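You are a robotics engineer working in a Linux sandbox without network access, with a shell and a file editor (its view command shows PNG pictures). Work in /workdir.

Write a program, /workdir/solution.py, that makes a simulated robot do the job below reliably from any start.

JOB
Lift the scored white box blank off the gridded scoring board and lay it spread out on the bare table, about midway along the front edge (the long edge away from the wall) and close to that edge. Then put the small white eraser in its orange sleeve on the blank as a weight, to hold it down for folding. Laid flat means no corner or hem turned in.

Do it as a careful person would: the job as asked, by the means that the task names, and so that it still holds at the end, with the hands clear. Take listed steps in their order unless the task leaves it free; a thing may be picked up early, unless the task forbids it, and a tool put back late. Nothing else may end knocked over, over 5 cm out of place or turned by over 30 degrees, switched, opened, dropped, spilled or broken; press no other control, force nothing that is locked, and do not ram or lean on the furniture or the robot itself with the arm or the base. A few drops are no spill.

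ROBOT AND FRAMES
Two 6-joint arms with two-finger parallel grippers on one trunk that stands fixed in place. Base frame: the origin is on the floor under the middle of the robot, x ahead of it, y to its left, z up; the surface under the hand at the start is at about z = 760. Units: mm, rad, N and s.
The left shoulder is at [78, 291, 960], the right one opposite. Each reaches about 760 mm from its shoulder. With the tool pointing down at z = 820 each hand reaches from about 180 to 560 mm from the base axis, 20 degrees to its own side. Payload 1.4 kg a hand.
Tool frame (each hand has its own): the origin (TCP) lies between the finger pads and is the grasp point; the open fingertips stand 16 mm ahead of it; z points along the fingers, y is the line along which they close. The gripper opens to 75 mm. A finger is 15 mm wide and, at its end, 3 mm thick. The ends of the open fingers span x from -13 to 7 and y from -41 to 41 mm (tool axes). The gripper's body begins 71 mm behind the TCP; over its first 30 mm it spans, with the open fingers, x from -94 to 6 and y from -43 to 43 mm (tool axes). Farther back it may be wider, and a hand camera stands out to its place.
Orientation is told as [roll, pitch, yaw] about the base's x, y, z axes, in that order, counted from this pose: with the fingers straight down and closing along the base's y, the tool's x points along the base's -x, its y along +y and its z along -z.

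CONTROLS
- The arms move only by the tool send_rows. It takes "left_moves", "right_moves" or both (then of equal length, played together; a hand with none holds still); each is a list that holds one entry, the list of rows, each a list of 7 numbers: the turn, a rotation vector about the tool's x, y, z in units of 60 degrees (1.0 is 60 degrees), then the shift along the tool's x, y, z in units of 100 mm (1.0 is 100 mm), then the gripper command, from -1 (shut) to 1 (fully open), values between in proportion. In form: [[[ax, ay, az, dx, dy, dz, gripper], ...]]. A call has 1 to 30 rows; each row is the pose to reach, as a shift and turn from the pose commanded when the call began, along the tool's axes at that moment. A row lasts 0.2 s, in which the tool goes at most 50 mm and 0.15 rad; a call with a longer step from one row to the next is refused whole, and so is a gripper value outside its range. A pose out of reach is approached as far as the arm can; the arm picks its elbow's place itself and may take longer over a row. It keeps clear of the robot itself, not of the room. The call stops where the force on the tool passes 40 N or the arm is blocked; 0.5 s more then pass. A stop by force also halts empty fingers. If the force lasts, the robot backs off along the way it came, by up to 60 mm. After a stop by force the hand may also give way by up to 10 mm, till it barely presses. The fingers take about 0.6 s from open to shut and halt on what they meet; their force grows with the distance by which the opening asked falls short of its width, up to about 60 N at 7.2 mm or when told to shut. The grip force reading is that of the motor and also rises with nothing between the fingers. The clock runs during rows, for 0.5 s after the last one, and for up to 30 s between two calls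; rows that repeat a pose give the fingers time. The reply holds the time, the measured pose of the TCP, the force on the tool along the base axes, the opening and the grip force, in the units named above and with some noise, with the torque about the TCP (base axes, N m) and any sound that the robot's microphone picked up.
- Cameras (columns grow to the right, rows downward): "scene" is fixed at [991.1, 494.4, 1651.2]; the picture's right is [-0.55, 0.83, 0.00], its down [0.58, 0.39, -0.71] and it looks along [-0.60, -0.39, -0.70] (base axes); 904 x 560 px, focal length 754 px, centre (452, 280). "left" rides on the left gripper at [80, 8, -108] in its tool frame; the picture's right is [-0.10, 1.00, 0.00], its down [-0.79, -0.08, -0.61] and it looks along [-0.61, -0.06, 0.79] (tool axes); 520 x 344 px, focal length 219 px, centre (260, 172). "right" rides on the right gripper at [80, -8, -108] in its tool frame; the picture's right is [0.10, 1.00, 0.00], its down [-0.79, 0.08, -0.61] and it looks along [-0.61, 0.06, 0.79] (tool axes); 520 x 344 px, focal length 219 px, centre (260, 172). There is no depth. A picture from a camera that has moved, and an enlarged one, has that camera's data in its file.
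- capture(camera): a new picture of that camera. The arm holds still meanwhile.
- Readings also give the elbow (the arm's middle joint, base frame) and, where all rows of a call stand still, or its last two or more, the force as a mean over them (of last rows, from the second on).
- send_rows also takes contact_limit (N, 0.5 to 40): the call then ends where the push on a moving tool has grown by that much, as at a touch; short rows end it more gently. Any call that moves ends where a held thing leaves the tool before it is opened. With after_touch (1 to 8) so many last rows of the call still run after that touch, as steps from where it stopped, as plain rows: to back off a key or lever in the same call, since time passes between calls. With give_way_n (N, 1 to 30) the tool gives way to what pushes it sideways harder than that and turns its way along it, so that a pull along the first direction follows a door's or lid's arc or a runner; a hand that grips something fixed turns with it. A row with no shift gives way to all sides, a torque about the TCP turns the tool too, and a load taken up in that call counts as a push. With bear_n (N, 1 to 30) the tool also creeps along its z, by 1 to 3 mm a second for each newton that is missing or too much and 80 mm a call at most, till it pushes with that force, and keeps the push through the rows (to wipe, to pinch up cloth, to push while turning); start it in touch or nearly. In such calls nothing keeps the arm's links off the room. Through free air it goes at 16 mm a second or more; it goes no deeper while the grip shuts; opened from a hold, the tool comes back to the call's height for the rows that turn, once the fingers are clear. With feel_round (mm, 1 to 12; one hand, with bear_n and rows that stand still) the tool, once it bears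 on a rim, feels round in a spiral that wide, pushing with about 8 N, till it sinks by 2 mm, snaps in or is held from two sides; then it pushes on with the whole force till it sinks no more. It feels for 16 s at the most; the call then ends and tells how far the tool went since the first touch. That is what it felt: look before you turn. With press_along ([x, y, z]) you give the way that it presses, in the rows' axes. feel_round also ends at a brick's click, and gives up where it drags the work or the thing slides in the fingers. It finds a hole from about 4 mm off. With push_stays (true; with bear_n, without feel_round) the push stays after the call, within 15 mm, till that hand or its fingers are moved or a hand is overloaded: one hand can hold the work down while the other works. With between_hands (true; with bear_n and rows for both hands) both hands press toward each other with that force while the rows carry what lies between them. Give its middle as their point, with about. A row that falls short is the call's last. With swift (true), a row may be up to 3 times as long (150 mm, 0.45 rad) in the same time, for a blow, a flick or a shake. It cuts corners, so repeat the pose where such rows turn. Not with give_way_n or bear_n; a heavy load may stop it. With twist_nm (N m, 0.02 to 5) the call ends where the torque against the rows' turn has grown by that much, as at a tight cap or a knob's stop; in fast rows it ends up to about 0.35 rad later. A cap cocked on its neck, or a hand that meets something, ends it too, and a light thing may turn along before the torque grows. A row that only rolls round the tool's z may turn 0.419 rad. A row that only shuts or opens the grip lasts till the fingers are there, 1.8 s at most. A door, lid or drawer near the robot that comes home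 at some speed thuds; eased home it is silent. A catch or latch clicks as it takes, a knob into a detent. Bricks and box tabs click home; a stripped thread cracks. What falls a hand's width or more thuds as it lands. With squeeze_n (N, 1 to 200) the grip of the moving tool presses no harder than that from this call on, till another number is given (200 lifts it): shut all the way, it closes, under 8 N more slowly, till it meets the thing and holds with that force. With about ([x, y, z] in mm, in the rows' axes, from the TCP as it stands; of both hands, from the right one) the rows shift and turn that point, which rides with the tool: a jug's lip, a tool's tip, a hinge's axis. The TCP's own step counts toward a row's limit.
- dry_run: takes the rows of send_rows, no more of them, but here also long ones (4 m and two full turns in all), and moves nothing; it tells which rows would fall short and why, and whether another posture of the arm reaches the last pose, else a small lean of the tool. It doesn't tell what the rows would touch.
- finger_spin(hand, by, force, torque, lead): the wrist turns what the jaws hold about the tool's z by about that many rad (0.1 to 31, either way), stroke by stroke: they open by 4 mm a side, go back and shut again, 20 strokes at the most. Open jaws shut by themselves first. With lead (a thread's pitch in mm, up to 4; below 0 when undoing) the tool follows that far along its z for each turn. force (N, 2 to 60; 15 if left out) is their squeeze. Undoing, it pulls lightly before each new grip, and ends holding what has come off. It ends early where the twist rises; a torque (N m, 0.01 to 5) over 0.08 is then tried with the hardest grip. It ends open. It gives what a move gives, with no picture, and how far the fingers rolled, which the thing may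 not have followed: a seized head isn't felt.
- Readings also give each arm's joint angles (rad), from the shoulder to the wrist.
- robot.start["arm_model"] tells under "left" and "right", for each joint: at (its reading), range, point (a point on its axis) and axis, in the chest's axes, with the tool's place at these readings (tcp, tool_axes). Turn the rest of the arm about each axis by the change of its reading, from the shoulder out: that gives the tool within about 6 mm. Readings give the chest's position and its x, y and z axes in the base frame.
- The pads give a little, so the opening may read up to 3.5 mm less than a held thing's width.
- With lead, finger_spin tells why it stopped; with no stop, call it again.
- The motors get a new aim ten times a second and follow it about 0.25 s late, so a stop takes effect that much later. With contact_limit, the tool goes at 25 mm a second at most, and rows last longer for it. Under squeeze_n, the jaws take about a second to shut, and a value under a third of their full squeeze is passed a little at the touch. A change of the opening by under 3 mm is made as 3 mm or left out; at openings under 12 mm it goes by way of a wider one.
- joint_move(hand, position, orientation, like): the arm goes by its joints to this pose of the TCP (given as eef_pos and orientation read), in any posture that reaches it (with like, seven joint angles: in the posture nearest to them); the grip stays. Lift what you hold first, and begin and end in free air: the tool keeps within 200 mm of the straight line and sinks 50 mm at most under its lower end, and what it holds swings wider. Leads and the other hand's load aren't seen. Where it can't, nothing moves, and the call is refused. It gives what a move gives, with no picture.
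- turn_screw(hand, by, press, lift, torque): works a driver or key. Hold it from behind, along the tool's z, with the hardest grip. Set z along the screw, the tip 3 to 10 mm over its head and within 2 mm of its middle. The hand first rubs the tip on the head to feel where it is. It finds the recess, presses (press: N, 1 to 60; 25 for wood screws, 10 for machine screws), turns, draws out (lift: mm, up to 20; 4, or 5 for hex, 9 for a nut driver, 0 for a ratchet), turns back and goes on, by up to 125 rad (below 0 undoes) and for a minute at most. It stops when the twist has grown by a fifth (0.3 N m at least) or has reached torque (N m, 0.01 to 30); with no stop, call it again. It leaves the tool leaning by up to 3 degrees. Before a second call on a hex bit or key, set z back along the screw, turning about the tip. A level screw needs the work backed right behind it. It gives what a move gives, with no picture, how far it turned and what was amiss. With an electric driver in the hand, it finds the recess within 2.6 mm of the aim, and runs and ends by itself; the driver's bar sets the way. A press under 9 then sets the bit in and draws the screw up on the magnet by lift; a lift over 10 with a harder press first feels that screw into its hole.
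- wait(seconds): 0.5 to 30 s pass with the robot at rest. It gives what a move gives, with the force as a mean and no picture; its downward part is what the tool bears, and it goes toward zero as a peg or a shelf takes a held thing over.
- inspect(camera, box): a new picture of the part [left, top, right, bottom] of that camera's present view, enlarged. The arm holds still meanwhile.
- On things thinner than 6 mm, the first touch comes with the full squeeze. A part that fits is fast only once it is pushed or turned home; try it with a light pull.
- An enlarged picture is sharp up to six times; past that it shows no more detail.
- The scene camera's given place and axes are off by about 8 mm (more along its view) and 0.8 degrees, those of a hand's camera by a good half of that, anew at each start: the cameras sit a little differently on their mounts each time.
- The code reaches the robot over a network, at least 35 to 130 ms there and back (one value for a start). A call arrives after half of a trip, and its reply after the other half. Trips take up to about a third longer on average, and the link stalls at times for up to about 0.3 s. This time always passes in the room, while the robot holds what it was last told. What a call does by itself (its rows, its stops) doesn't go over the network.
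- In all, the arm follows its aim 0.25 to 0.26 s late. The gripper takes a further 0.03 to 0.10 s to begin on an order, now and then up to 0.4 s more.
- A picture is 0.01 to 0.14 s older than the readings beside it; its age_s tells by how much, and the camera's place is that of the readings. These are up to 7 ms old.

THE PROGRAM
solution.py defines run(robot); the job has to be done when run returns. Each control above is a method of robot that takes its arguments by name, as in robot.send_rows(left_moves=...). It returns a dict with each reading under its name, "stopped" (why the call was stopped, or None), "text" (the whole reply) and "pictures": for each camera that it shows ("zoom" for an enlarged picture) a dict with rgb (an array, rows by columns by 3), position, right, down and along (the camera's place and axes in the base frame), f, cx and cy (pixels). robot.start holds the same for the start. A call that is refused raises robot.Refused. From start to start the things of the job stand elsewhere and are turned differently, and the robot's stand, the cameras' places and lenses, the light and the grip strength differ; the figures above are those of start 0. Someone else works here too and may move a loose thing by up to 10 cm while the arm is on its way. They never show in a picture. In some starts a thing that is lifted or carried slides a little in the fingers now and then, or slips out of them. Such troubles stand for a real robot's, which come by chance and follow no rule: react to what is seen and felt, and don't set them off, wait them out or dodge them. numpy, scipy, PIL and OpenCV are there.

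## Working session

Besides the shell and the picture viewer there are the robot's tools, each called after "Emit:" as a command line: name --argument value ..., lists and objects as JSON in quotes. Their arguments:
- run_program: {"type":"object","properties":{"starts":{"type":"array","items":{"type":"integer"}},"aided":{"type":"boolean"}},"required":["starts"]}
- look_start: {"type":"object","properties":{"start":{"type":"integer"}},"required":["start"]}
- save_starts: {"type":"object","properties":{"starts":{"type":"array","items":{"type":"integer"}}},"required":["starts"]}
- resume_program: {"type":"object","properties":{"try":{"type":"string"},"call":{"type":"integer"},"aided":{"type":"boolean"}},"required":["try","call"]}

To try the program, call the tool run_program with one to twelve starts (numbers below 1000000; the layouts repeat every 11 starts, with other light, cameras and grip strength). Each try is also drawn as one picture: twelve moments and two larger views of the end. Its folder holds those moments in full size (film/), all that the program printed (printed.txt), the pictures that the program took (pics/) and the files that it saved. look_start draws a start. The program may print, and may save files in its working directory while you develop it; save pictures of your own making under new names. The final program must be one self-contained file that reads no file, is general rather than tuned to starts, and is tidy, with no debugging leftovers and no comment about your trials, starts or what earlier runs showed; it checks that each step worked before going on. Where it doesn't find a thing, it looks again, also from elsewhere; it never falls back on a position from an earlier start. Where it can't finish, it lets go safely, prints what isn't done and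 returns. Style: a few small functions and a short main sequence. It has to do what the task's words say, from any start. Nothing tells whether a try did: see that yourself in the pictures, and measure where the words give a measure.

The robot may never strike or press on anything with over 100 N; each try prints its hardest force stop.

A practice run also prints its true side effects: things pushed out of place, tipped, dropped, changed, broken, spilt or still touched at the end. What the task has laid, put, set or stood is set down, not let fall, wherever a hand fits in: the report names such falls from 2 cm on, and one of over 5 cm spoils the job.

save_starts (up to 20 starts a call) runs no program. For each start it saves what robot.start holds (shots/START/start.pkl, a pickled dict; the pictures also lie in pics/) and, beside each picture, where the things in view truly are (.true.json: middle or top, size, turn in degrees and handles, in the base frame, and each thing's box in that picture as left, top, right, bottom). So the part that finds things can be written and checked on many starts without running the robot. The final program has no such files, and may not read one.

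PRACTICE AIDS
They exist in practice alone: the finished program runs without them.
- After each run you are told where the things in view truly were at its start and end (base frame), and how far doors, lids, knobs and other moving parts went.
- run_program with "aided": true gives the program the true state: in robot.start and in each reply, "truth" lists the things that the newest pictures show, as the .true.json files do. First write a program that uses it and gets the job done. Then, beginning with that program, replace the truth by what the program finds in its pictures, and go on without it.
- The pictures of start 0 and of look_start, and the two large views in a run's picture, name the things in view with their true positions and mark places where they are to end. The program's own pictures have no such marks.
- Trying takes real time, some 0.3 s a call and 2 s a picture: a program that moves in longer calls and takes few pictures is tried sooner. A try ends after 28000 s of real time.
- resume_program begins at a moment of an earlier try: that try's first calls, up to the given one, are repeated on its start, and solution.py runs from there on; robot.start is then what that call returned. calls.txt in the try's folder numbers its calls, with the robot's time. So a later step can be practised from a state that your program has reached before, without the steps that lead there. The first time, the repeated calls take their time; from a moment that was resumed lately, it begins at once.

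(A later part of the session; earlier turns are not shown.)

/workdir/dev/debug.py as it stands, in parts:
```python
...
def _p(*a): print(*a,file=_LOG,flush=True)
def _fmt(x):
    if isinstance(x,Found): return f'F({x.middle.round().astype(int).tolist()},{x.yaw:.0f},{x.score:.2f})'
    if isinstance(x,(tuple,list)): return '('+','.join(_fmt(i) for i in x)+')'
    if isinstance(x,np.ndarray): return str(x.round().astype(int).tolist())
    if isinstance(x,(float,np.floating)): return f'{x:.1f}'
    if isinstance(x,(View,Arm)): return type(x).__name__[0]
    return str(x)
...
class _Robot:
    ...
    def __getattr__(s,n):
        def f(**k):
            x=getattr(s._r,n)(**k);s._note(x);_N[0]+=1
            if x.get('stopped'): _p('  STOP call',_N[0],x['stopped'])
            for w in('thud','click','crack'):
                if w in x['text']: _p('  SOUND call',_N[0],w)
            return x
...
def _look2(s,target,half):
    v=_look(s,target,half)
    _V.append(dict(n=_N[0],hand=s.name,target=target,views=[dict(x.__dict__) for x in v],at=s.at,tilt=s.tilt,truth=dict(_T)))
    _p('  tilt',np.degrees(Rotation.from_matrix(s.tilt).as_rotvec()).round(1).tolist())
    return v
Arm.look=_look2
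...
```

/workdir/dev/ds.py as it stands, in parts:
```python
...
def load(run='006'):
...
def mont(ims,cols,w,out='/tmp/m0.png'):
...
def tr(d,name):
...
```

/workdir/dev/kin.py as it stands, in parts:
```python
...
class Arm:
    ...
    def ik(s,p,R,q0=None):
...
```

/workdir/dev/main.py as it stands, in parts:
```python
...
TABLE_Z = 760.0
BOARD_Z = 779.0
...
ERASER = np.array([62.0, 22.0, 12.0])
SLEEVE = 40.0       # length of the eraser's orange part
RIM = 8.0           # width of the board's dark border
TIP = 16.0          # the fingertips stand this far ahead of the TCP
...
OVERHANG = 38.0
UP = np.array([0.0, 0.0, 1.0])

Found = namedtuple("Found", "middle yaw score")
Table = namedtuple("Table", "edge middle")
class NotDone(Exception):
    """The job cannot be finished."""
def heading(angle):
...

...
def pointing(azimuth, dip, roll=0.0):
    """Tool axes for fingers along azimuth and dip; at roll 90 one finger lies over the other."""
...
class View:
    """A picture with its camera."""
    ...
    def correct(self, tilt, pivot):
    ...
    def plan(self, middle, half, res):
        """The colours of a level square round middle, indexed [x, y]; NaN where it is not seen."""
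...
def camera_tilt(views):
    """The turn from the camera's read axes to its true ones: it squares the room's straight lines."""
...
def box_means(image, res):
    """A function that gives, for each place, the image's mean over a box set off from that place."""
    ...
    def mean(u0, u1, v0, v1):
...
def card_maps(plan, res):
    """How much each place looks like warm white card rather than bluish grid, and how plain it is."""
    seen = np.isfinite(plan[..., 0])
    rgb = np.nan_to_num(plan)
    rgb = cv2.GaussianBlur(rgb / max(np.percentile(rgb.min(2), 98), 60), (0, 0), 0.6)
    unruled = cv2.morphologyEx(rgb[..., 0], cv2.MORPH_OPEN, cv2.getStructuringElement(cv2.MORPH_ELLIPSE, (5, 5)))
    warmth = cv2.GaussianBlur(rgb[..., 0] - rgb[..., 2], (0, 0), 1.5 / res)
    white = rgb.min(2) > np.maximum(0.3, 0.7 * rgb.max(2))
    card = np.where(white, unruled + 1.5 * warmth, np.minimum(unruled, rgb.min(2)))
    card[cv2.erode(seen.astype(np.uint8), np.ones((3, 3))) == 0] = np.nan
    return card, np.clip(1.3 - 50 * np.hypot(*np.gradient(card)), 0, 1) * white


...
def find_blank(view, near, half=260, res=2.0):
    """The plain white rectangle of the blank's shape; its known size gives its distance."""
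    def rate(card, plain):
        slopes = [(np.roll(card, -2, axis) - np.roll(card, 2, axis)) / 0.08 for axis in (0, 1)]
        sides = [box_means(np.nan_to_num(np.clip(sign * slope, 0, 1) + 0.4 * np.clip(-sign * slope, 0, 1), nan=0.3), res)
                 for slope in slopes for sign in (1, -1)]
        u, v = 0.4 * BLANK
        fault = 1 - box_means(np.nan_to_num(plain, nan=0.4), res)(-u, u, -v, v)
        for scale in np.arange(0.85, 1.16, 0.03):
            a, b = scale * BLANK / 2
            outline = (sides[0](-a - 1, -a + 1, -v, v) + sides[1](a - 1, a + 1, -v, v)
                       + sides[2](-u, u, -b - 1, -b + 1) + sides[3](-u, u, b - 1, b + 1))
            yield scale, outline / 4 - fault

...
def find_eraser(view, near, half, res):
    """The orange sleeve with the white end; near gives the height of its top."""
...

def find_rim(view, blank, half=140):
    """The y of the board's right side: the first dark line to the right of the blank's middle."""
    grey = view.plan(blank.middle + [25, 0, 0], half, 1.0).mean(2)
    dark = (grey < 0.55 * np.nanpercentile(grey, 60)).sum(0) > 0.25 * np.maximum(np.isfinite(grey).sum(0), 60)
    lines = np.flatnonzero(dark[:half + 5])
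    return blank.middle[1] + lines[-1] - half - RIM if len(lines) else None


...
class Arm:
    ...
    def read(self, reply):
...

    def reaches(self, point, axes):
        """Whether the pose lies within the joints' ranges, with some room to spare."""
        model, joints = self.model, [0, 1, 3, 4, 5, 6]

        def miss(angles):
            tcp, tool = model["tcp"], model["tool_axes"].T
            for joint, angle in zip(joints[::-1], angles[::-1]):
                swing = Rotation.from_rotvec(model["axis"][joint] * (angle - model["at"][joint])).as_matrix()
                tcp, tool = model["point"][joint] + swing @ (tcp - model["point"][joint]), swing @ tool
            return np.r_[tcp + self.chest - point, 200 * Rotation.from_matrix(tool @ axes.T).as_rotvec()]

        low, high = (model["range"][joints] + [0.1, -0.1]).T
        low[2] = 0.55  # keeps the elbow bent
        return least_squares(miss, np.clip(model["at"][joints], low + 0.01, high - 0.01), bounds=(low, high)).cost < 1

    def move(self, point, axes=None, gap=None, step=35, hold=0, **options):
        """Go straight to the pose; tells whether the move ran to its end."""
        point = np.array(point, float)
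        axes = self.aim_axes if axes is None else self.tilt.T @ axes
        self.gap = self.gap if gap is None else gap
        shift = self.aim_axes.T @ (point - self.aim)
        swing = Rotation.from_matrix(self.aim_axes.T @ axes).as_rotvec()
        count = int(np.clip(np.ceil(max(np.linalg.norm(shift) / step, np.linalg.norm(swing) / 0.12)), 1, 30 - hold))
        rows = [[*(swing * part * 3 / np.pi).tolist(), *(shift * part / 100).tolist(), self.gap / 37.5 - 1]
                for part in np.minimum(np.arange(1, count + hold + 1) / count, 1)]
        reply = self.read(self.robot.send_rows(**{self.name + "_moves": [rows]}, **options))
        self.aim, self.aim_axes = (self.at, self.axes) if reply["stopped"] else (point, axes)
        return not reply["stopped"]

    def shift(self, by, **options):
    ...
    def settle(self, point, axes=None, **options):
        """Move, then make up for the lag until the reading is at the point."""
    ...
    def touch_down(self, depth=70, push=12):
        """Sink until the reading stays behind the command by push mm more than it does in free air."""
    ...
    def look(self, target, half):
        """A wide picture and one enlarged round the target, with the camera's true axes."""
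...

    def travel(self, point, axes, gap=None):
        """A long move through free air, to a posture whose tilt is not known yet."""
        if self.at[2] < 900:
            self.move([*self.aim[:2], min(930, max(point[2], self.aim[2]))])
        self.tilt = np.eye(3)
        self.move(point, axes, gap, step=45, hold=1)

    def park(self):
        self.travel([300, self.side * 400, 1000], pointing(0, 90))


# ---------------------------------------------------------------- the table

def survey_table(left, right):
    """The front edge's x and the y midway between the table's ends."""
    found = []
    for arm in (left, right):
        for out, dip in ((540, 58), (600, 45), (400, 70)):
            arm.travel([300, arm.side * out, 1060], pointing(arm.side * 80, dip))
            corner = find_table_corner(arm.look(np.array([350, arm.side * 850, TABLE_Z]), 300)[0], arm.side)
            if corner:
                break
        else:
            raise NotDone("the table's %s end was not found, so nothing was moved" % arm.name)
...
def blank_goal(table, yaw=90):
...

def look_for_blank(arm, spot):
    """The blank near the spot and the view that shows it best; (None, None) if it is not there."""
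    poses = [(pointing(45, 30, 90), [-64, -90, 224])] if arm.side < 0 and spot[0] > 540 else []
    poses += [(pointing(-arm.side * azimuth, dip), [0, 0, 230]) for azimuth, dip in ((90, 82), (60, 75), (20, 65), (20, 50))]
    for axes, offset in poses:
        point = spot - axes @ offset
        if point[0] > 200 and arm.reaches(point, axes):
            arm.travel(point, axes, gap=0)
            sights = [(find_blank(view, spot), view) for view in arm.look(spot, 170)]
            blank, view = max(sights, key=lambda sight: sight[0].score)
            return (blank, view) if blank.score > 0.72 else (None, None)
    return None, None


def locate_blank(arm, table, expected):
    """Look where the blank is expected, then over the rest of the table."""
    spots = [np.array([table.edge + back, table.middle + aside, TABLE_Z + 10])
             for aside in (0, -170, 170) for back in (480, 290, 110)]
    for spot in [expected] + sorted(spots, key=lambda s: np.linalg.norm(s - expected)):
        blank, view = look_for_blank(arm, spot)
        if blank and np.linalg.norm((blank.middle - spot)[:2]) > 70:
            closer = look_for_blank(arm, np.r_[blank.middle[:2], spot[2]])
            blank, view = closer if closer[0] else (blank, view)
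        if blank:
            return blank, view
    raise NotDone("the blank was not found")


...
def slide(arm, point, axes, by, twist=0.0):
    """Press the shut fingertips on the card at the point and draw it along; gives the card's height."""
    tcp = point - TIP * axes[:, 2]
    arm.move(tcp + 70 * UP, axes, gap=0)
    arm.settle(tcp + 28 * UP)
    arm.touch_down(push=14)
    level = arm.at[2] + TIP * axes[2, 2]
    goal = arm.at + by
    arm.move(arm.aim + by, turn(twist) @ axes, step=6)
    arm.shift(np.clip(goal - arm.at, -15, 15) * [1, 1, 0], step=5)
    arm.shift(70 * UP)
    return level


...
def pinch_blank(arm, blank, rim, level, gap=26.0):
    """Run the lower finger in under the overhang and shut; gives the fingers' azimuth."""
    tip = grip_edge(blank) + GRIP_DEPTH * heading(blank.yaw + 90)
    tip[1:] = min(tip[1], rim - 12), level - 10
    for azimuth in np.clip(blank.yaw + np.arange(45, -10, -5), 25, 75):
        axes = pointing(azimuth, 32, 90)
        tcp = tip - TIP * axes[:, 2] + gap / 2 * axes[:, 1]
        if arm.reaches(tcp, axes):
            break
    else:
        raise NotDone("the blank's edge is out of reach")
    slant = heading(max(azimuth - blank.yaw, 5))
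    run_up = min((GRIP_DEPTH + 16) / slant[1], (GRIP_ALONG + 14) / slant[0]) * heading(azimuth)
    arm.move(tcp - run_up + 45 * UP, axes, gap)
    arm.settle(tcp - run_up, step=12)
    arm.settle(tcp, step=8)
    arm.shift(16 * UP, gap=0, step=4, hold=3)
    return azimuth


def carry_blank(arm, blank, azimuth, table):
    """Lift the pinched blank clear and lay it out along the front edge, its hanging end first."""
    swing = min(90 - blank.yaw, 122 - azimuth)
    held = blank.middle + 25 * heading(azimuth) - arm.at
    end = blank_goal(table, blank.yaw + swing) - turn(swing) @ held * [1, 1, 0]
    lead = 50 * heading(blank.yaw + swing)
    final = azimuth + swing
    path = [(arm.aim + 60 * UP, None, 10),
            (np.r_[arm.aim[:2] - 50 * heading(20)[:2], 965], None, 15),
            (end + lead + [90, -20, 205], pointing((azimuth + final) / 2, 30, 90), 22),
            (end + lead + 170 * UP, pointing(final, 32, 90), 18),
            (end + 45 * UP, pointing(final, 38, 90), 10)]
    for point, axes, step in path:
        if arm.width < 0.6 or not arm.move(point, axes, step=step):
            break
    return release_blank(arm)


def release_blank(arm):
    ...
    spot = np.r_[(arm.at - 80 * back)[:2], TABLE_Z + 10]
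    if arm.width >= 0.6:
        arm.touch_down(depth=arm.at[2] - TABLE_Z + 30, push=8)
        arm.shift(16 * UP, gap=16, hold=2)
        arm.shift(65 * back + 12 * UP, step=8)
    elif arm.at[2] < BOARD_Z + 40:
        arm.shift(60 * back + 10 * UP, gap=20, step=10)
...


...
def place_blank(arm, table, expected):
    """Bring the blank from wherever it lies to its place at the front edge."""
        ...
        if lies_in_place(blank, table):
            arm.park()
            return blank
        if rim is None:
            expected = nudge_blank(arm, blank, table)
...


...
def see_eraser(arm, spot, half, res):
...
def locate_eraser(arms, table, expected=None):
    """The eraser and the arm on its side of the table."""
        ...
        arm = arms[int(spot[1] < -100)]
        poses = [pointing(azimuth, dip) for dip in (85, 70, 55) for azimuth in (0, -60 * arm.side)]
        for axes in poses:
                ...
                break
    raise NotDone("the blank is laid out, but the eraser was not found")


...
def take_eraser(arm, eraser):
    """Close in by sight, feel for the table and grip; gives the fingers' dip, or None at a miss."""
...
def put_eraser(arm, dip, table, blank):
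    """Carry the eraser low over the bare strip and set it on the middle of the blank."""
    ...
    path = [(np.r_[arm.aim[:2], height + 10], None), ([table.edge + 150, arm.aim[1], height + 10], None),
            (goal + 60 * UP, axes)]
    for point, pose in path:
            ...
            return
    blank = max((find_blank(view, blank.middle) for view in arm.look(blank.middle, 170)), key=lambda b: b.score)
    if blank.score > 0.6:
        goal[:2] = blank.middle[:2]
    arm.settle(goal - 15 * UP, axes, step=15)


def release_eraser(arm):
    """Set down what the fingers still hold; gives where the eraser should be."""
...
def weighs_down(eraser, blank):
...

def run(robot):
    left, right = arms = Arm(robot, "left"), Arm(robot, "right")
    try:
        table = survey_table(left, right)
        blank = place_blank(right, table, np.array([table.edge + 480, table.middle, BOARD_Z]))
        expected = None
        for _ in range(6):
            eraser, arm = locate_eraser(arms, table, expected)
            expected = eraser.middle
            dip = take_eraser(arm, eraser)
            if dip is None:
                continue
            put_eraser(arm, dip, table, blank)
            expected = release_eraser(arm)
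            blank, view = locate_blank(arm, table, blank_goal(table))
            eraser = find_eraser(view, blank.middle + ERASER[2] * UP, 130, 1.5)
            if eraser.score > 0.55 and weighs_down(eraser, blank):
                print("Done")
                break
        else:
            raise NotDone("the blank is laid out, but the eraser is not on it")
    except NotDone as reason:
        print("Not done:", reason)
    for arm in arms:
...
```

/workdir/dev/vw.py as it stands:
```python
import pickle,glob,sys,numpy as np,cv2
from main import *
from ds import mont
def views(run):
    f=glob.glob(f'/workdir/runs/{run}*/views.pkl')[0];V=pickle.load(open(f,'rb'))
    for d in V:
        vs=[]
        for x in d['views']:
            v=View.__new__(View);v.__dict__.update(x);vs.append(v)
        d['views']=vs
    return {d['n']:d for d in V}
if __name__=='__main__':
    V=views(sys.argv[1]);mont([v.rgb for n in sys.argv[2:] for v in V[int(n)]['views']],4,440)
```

View /tmp/m0.png

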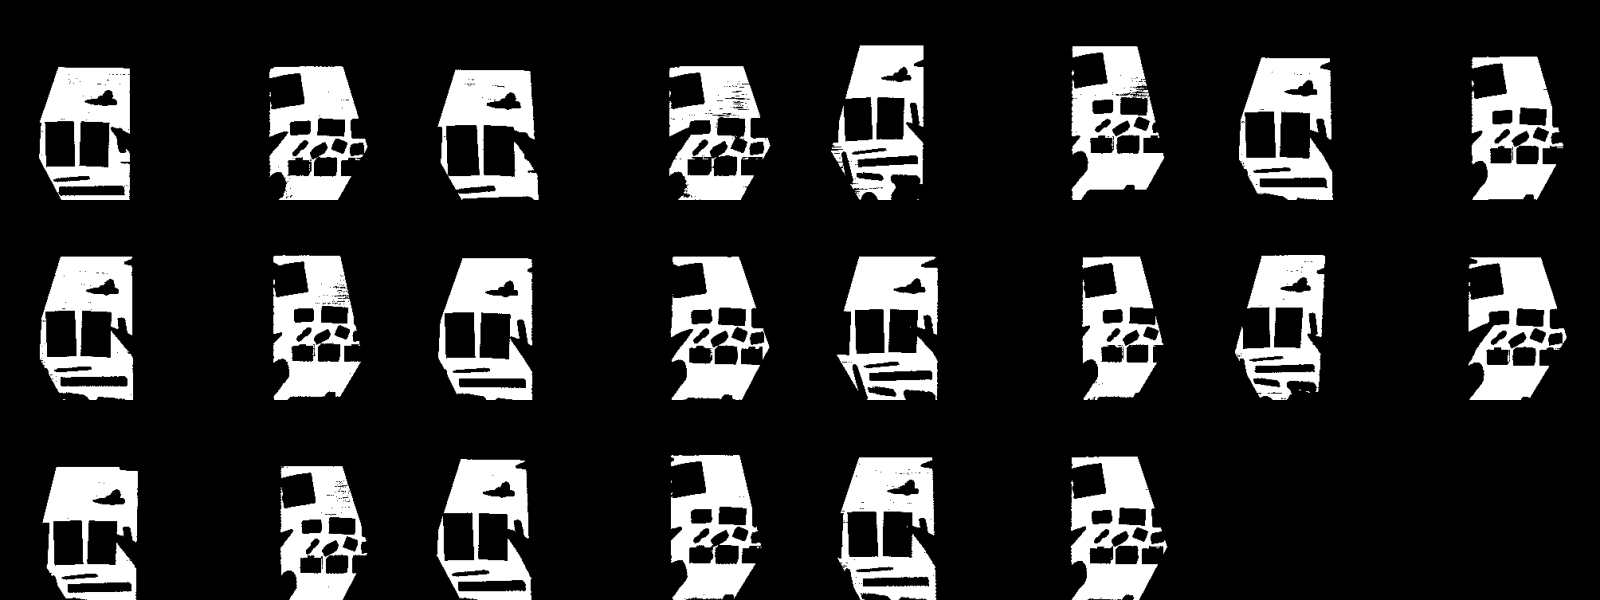

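```bash
cd /workdir/dev; sed -i 's/for v in V\[int(n)\]\[.views.\]/for v in V[max(k for k in V if k<=int(n))]["views"]/' vw.py; python vw.py 008_start22 10 46 72 113 79 93 101 3
```

```text
(no output)
```

View /tmp/m0.png

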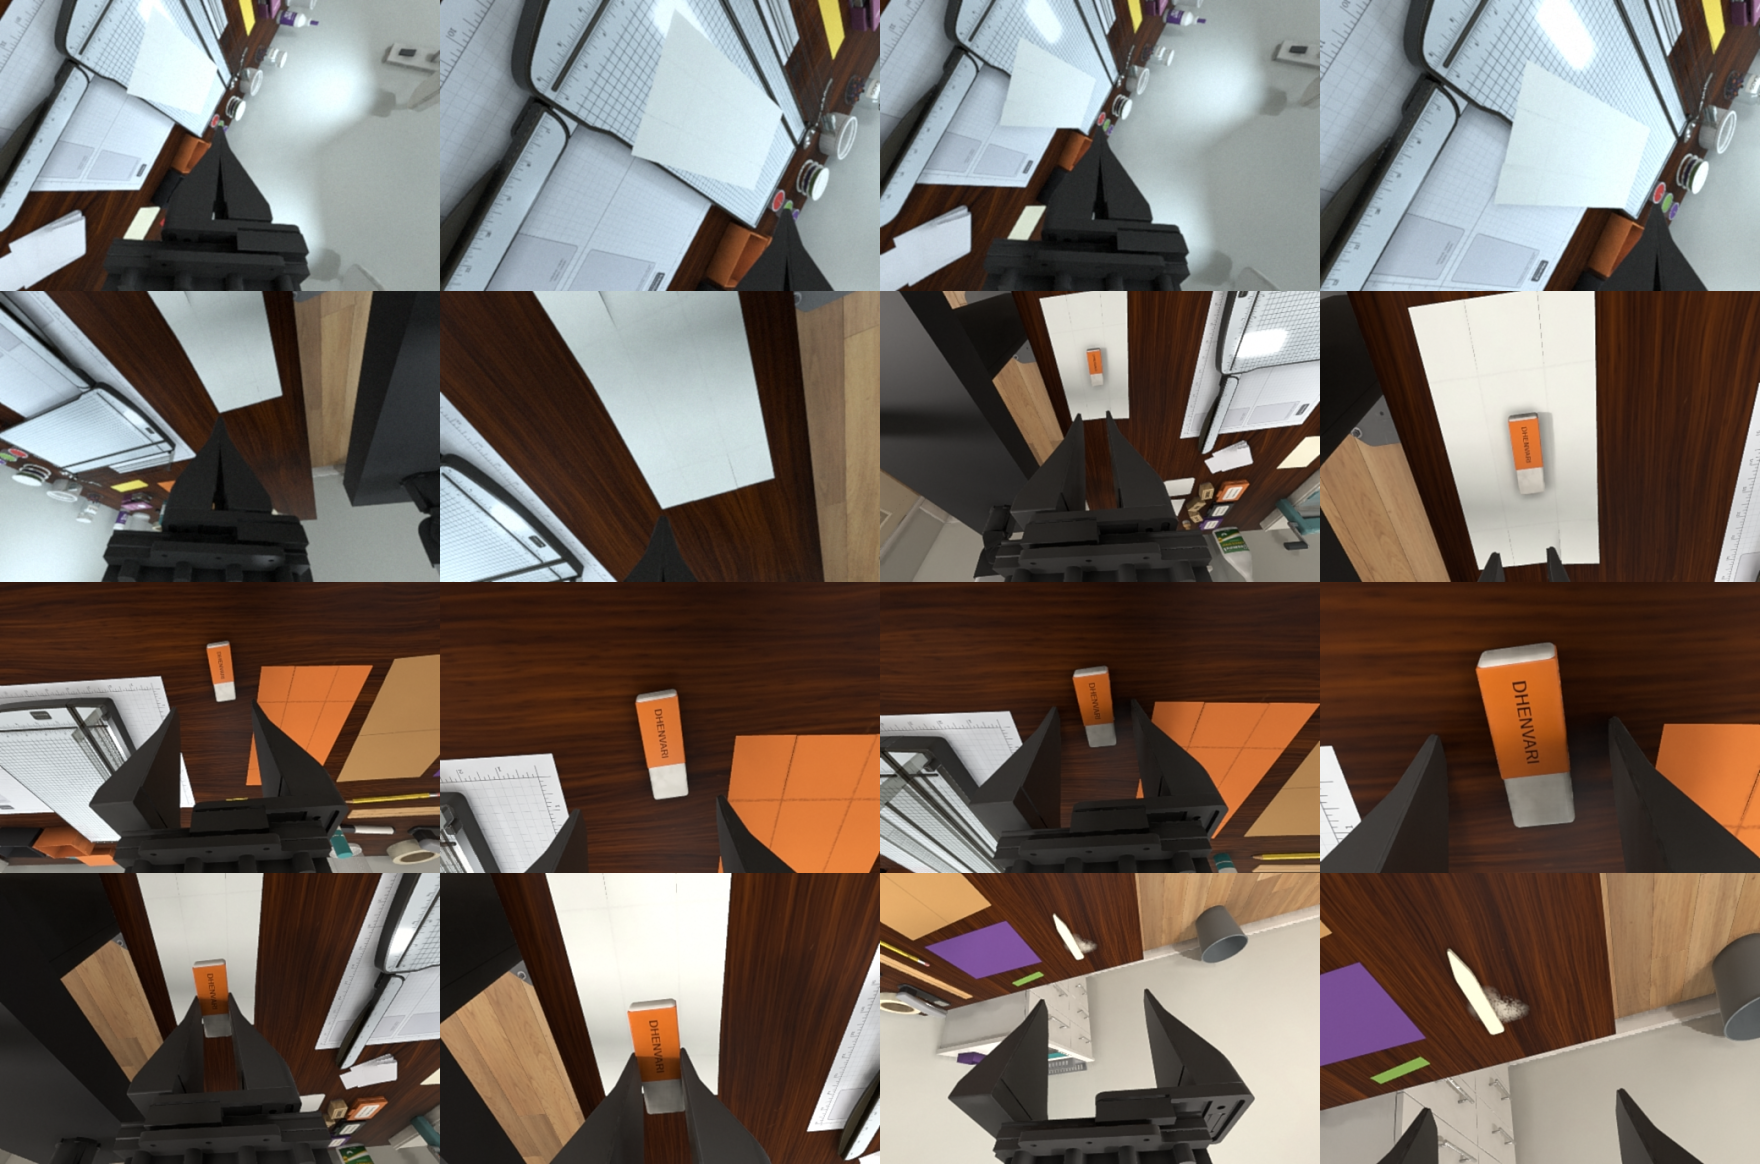

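```bash
cd /workdir/dev; sed -n '69,72p' ../runs/008_start22/calls.txt | cut -c1-300; cat > /tmp/t.py <<'E'
import sys;sys.path.insert(0,'/workdir/dev')
from vw import *
import kin
np.set_printoptions(precision=2,suppress=True,linewidth=190)
V=views('008_start22');ims=[]
for n in (10,27,46):
    v=V[n]['views'][1];b=find_blank(v,V[n]['target']);ims.append(np.nan_to_num(v.plan(b.middle+[25,0,0],170,1.))[::-1,::-1]);print(V[n]['truth']['scoring board']['centre'])
    g=v.plan(b.middle+[25,0,0],140,1.).mean(2);d=(g<0.55*np.nanpercentile(g,60)).sum(0);j=int(-54-b.middle[1]+140);print(d[j-14:j+16])
v=V[113]['views'][0];print(find_blank(v,V[113]['target']));c,p=card_maps(v.plan(V[113]['target'],170,2.),2.);ims.append(np.nan_to_num(p)*255)
mont(ims,4,340)
s=pickle.load(open('../shots/0/start.pkl','rb'))
for h,sd in (('right',-1),('left',1)):
  A=kin.Arm(s,h)
  for az,dip in ((90,82),(0,100),(0,90),(30,90),(30,100),(0,80)):
    o=[]
    for x in (230,330):
        T=pointing(-sd*az,dip);p=np.array([x,0,770])-T@[-25,0,240];q,e=A.ik(p,T);o+=[p.round(),round(e),q[[0,1,3,4,5,6]]]
    print(h,az,dip,*o)
E
python /tmp/t.py
```

```text
69 96.2 s send_rows
70 98.9 s send_rows
71 99.0 s capture
72 99.2 s inspect
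[716.0, 33.0, 774.0]
[124 124 124 124 124 124 124 124 124 124 124 124 124 124 124 124 124 124 124 127 138 171 262 259 255  72   0   0   0   0]
[716.0, 33.0, 774.0]
[115 112 108 105 102  99  96  93  89  86  83  79  75  71  68  69  74  71  68  65  61  11  10   0   0   0   0   0   0   0]
[716.0, 33.0, 774.0]
[112 109 106 103 101  98  95  92  89  86  83  80  77  74  73  79  76  73  70  67  62  12   0   0   0   0   0   0   0   0]
Found(middle=array([315.94, -15.97, 772.73]), yaw=np.float64(89.49700707074152), score=np.float32(0.57433575))
right 90 82 [ 230.  -58. 1004.] 0 [ 1.    0.13  1.58  1.32  1.5  -0.57] [ 330.  -58. 1004.] 0 [ 0.77  0.39  1.24  1.41  1.47 -0.79]
right 0 100 [ 247.    0. 1011.] 15 [0.86 0.46 1.2  1.54 1.43 0.86] [ 347.    0. 1011.] 40 [0.69 0.65 0.93 1.54 1.44 0.71]
right 0 90 [ 205.    0. 1010.] 0 [1.01 0.33 1.32 1.49 1.57 1.01] [ 305.    0. 1010.] 10 [0.8  0.55 1.01 1.54 1.57 0.81]
right 30 90 [ 208.  -13. 1010.] 0 [1.03 0.36 1.28 1.5  1.57 0.51] [ 308.  -13. 1010.] 12 [0.82 0.57 0.99 1.54 1.57 0.3 ]
right 30 100 [ 245.    9. 1011.] 30 [0.95 0.51 1.13 1.54 1.49 0.43] [ 345.    9. 1011.] 53 [0.78 0.68 0.88 1.54 1.52 0.27]
right 0 80 [ 164.    0. 1002.] 0 [1.2  0.18 1.52 1.38 1.73 1.19] [ 264.    0. 1002.] 0 [0.94 0.37 1.28 1.39 1.71 0.93]
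left 90 82 [ 230.   58. 1004.] 0 [ 1.    0.13  1.58  1.32  1.5  -0.57] [ 330.   58. 1004.] 0 [ 0.77  0.39  1.24  1.41  1.47 -0.79]
left 0 100 [ 247.    0. 1011.] 15 [0.86 0.46 1.2  1.54 1.43 0.86] [ 347.    0. 1011.] 40 [0.69 0.65 0.93 1.54 1.44 0.71]
left 0 90 [ 205.    0. 1010.] 0 [1.01 0.33 1.32 1.49 1.57 1.01] [ 305.    0. 1010.] 10 [0.8  0.55 1.01 1.54 1.57 0.81]
left 30 90 [ 208.   13. 1010.] 0 [1.03 0.36 1.28 1.5  1.57 0.51] [ 308.   13. 1010.] 12 [0.82 0.57 0.99 1.54 1.57 0.3 ]
left 30 100 [ 245.   -9. 1011.] 30 [0.95 0.51 1.13 1.54 1.49 0.43] [ 345.   -9. 1011.] 53 [0.78 0.68 0.88 1.54 1.52 0.27]
left 0 80 [ 164.    0. 1002.] 0 [1.2  0.18 1.52 1.38 1.73 1.19] [ 264.    0. 1002.] 0 [0.94 0.37 1.28 1.39 1.71 0.94]
```

View /tmp/m0.png

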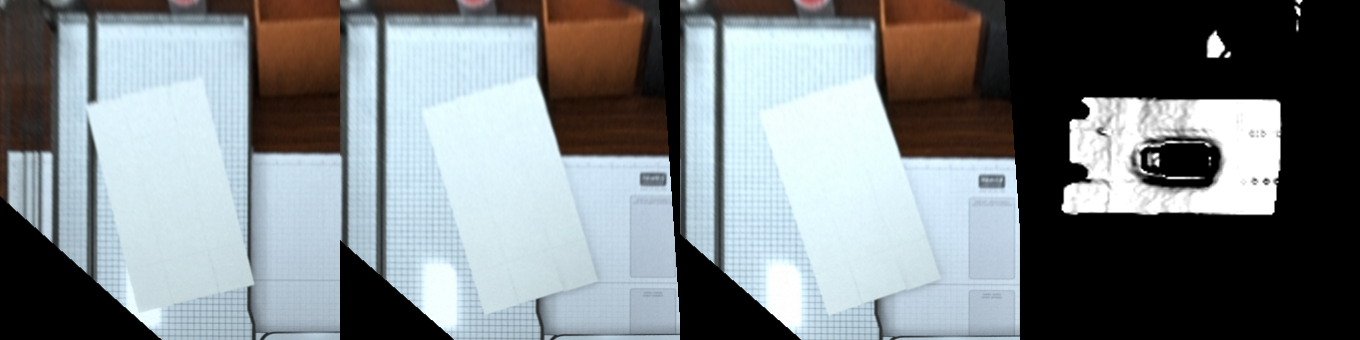

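```bash
cd /workdir/dev; python - <<'E'
s=open('main.py').read()
def rep(a,b,n=1):
    global s
    assert s.count(a)>=1,a
    s=s.replace(a,b)
def between(a,b,new):
    global s
    i=s.index(a);j=s.index(b,i);s=s[:i]+new+s[j:]
rep("RIM = 8.0 ","RIM = 6.0 ")
rep("UP = np.array([0.0, 0.0, 1.0])\n","UP = np.array([0.0, 0.0, 1.0])\nIN_VIEW = np.array([-70.0, 0.0, 240.0])  # a place in tool axes that the hand camera sees well\n")
rep("    return card, np.clip(1.3 - 50 * np.hypot(*np.gradient(card)), 0, 1) * white\n",
    "    detail = np.abs(card - cv2.GaussianBlur(card, (9, 9), 2))\n    return card, np.clip(1.4 - 100 * detail, 0, 1) * white\n")
rep("        fault = 1 - box_means(np.nan_to_num(plain, nan=0.4), res)(-u, u, -v, v)\n",
    "        inside = box_means(np.nan_to_num(plain, nan=0.4), res)\n        fault = 1 - (4 * inside(-u, u, -v, v) - inside(-u / 2, u / 2, -v / 2, v / 2)) / 3  # the middle may be covered\n")
rep("    dark = (grey < 0.55 * np.nanpercentile(grey, 60)).sum(0) > 0.25 * np.maximum(np.isfinite(grey).sum(0), 60)\n    lines = np.flatnonzero(dark[:half + 5])\n",
    "    dark = (grey < 0.55 * np.nanpercentile(grey, 60)).sum(0) > 35\n    lines = np.flatnonzero(dark[:half + 5])\n")
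rep("blank.middle + [25, 0, 0], half, 1.0)","blank.middle + [5, 0, 0], half, 1.0)")
rep("def find_rim(view, blank, half=140)","def find_rim(view, blank, half=150)")
between("    def reaches(self","    def move(self",'''    def posture(self, point, axes):
        """Joint angles for the pose, with some room to spare in each joint; None if there are none."""
        model, joints = self.model, [0, 1, 3, 4, 5, 6]

        def miss(angles):
            tcp, tool = model["tcp"], model["tool_axes"].T
            for joint, angle in zip(joints[::-1], angles[::-1]):
                swing = Rotation.from_rotvec(model["axis"][joint] * (angle - model["at"][joint])).as_matrix()
                tcp, tool = model["point"][joint] + swing @ (tcp - model["point"][joint]), swing @ tool
            return np.r_[tcp + self.chest - point, 200 * Rotation.from_matrix(tool @ axes.T).as_rotvec()]

        low, high = (model["range"][joints] + [0.06, -0.06]).T
        low[2] = 0.55  # keeps the elbow bent
        fit = least_squares(miss, np.clip(model["at"][joints], low + 0.01, high - 0.01), bounds=(low, high))
        return np.insert(fit.x, 2, 0).tolist() if fit.cost < 1 else None

''')
s=s.replace("arm.reaches(","arm.posture(")
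between("    def travel(self","# ---------------------------------------------------------------- the table",'''    def travel(self, point, axes, gap=None):
        """Rise, then go by the joints to a pose in free air; tells whether the arm could."""
        like = self.posture(point, axes)
        if like is None:
            return False
        if self.at[2] < 880 or gap not in (None, self.gap):
            self.shift(UP * np.clip(900 - self.at[2], 0, 100), gap=gap, hold=3)
        orientation = Rotation.from_matrix(axes @ pointing(0, 90).T).as_euler("xyz")
        try:
            reply = self.robot.joint_move(hand=self.name, position=np.array(point, float).tolist(),
                                          orientation=orientation.tolist(), like=like)
        except self.robot.Refused:
            return False
        self.read(reply)
        self.aim, self.aim_axes = (self.at, self.axes) if reply["stopped"] else (np.array(point, float), axes)
        self.tilt = np.eye(3)
        return True

    def park(self):
        self.travel([300, self.side * 400, 980], pointing(0, 85))


''')
between("def look_for_blank","def locate_blank",'''def go_to_view(arm, spot):
    """Bring the hand's camera over the spot; tells whether the arm could."""
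    for azimuth, dip in ((0, 85), (90, 85), (60, 75), (20, 70), (20, 55)):
        axes = pointing(-arm.side * azimuth, dip)
        point = spot - axes @ IN_VIEW
        if point[0] > 210 + 90 * heading(azimuth)[0] and arm.travel(point, axes, gap=75):
            return True
    return False


def look_for_blank(arm, spot):
    """The blank near the spot and the view that shows it best; (None, None) if it is not there."""
    sideways = pointing(45, 30, 90)  # as for the pinch, so that the arm's errors are alike
    if spot[0] > 540 and arm.travel(spot - sideways @ [-64, -90, 224], sideways, gap=0) or go_to_view(arm, spot):
        sights = [(find_blank(view, spot), view) for view in arm.look(spot, 170)]
        blank, view = max(sights, key=lambda sight: sight[0].score)
        if blank.score > 0.75:
            return blank, view
    return None, None


''')
rep("    goal = arm.at + by\n","    by = by + 7 * by / max(np.linalg.norm(by), 7)  # the play in the joints\n    goal = arm.at + by\n")
rep("    arm.shift(16 * UP, gap=0, step=4, hold=3)\n","""    axes = pointing(azimuth, 22, 90)  # flatter and higher, so that shutting does not crease the card
    arm.settle(tip + 18 * UP - TIP * axes[:, 2] + gap / 2 * axes[:, 1], axes, step=5)
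    arm.shift(0, gap=0, hold=3)
""")
rep("pointing((azimuth + final) / 2, 30, 90), 22)","pointing((azimuth + final) / 2, 25, 90), 22)")
rep("pointing(final, 32, 90), 18)","pointing(final, 28, 90), 18)")
rep("(end + 45 * UP, pointing(final, 38, 90), 10)]","(end + 35 * UP, None, 10)]")
rep("""        arm.touch_down(depth=arm.at[2] - TABLE_Z + 30, push=8)
        arm.shift(16 * UP, gap=16, hold=2)
        arm.shift(65 * back + 12 * UP, step=8)
""","""        arm.move(np.r_[arm.aim[:2], min(arm.aim[2], TABLE_Z + 50)], step=10)
        arm.shift(0, gap=24, hold=2)
        arm.touch_down(push=5)
        arm.shift(12 * UP)
        arm.shift(65 * back + 10 * UP, step=8)
""")
between("        poses = [pointing(azimuth, dip) for dip in (85, 70, 55)","    raise NotDone(\"the blank is laid out, but the eraser was not found",'''        eraser = go_to_view(arm, spot) and see_eraser(arm, spot, 260, 2.0)
        if eraser:
            return eraser, arms[int(eraser.middle[1] < -100)]
''')
between("    blank = max((find_blank(view, blank.middle) for view in arm.look","    arm.settle(goal - 15","")
rep("""            (goal + 60 * UP, axes)]""","""            (goal + 10 * UP, axes)]""")
rep("            arm.park()\n            return blank\n","            arm.park()\n            return blank, view\n")
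between("def run(robot):","    except NotDone",'''def run(robot):
    left, right = arms = Arm(robot, "left"), Arm(robot, "right")
    try:
        table = survey_table(left, right)
        blank, view = place_blank(right, table, np.array([table.edge + 480, table.middle, BOARD_Z]))
        expected = None
        for _ in range(6):
            eraser, arm = locate_eraser(arms, table, expected)
            expected = eraser.middle
            dip = take_eraser(arm, eraser)
            if dip is None:
                continue
            put_eraser(arm, dip, table, blank)
            expected = release_eraser(arm)
            arm.park()
            blank, view = place_blank(right, table, blank_goal(table))
            eraser = find_eraser(view, blank.middle + ERASER[2] * UP, 130, 1.5)
            if eraser.score > 0.55 and weighs_down(eraser, blank):
                print("Done")
                break
        else:
            raise NotDone("the blank is laid out, but the eraser is not on it")
''')
open('main.py','w').write(s)
d=open('debug.py').read()
d=d.replace("""            for w in('thud'""","""            if n=='send_rows' and ('short' in x['text'] or 'reach' in x['text']): _p('  TEXT',_N[0],x['text'][:300].replace('\\n',' | '))
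            for w in('thud'""").replace("x=getattr(s._r,n)(**k);","\n            try: x=getattr(s._r,n)(**k)\n            except s.Refused as e: _p('  REFUSED',n,k if n!='send_rows' else '',e);raise\n            ").replace("            \n            try","            try")
d=d.replace("    _p('  tilt',np.degrees(Rotation.from_matrix(s.tilt).as_rotvec()).round(1).tolist())\n","    print('t'+str(np.degrees(Rotation.from_matrix(s.tilt).as_rotvec()).round().astype(int).tolist()).replace(' ',''),end=' ',file=_LOG)\n")
d=d.replace("return str(x.round().astype(int).tolist())","return str(x.round().astype(int).tolist()).replace(' ','')")
open('debug.py','w').write(d)
E
cat > /tmp/t.py <<'E'
import sys,time;sys.path.insert(0,'/workdir/dev')
from vw import *;from ds import *
D=load()
def VV(d,t,h):
    v=View(d[t]['pic']);v.correct(camera_tilt([v]),d[t][h][0]);return v
for s,d in D.items():
    c=np.array(tr(d['B'],'white box blank')['centre']);out=f'{s}'
    for t in ('B','Bz','C'):
        v=VV(d,t,'R');b=find_blank(v,np.array([670,0,779.]));out+=f' |{t} {(b.middle-c).round().astype(int)} {b.score:.2f} {find_rim(v,b)-b.middle[1]:.0f}'
    print(out)
V=views('008_start22')
for n in (10,27,46,72,113,116,122,125):
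    o=[]
    for v in V[n]['views']:
        b=find_blank(v,V[n]['target']);o+=[b.middle.round(),round(float(b.score),2),n<50 and round(find_rim(v,b))]
    print(n,*o)
E
python /tmp/t.py
```

```text
11 |B [-6 -6 10] 0.66 -84 |Bz [-5 -4 10] 0.94 -84 |C [ -37 -141  -12] 0.48 -2
12 |B [-7 -3  8] 0.98 -84 |Bz [-10  -3  11] 0.98 -84 |C [ -43 -138  -10] 0.51 -2
13 |B [ 5 -5 -5] 0.64 -84 |Bz [ 5 -4 -5] 0.64 -84 |C [  5  -1 -13] 0.55 -84
14 |B [ 2 -6 -6] 0.85 -84 |Bz [ 0 -6 -1] 0.86 -84 |C [-5 -5  1] 0.46 -84
15 |B [  7   3 -12] 0.81 -85 |Bz [ 5  4 -8] 0.83 -85 |C [-24 -36  25] 0.56 -7
16 |B [-2 -3  2] 0.84 -85 |Bz [-3 -2  9] 0.84 -85 |C [-7 -3  7] 0.46 -84
17 |B [ 2  3 -2] 0.64 -85 |Bz [-1  2  2] 0.65 -84 |C [-4  2  5] 0.45 -84
18 |B [-12  -6  21] 0.85 -85 |Bz [-14  -6  26] 0.86 -84 |C [  -7 -133  -13] 0.66 -2
19 |B [-1  0  3] 0.86 -85 |Bz [-1  1  2] 0.93 -85 |C [ -35 -137  -18] 0.41 -2
20 |B [-7 -6 -1] 0.74 -85 |Bz [-7 -4 -1] 0.83 -85 |C [-6 -2 -4] 0.45 -85
21 |B [ 3 -5 -3] 0.86 -84 |Bz [ 3 -6 -3] 0.86 -84 |C [ 3 -4 -7] 0.48 -84
10 [717.  34. 786.] 0.91 -51 [717.  34. 785.] 0.95 -50
27 [721. -21. 787.] 0.94 -55 [721. -21. 787.] 0.97 -55
46 [723. -22. 787.] 0.95 -54 [723. -22. 787.] 0.96 -54
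72 [324. -16. 773.] 0.67 False [324. -14. 770.] 0.68 False
113 [316. -16. 773.] 0.73 False [316. -12. 769.] 0.71 False
116 [320.  -9. 773.] 0.75 False [319. -11. 770.] 0.75 False
122 [575. 106. 731.] 0.16 False [321. -10. 769.] 0.17 False
125 [595.  -8. 804.] 0.47 False [ 585. -120.  801.] 0.31 False
```

```bash
cd /workdir/dev; sed -i 's/blank.score > 0.75/blank.score > 0.72/' main.py; cat main.py debug.py > ../solution.py; python -c "import ast;ast.parse(open('../solution.py').read())"; sed -n '/class _Robot/,/^def _wrap/p' debug.py
```

```text
class _Robot:
    def __init__(s,r): s._r=r;s.start=r.start;s.Refused=r.Refused;s._note(r.start)
    def _note(s,x):
        for t in x.get('truth') or []: _T[t['name']]=t
    def __getattr__(s,n):
        def f(**k):
            try: x=getattr(s._r,n)(**k)
            except s.Refused as e: _p('  REFUSED',n,k if n!='send_rows' else '',e);raise
            s._note(x);_N[0]+=1
            if x.get('stopped'): _p('  STOP call',_N[0],x['stopped'])
            if n=='send_rows' and ('short' in x['text'] or 'reach' in x['text']): _p('  TEXT',_N[0],x['text'][:300].replace('\n',' | '))
            for w in('thud','click','crack'):
                if w in x['text']: _p('  SOUND call',_N[0],w)
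            return x
        return f
def _wrap(f,show_truth=False):
```

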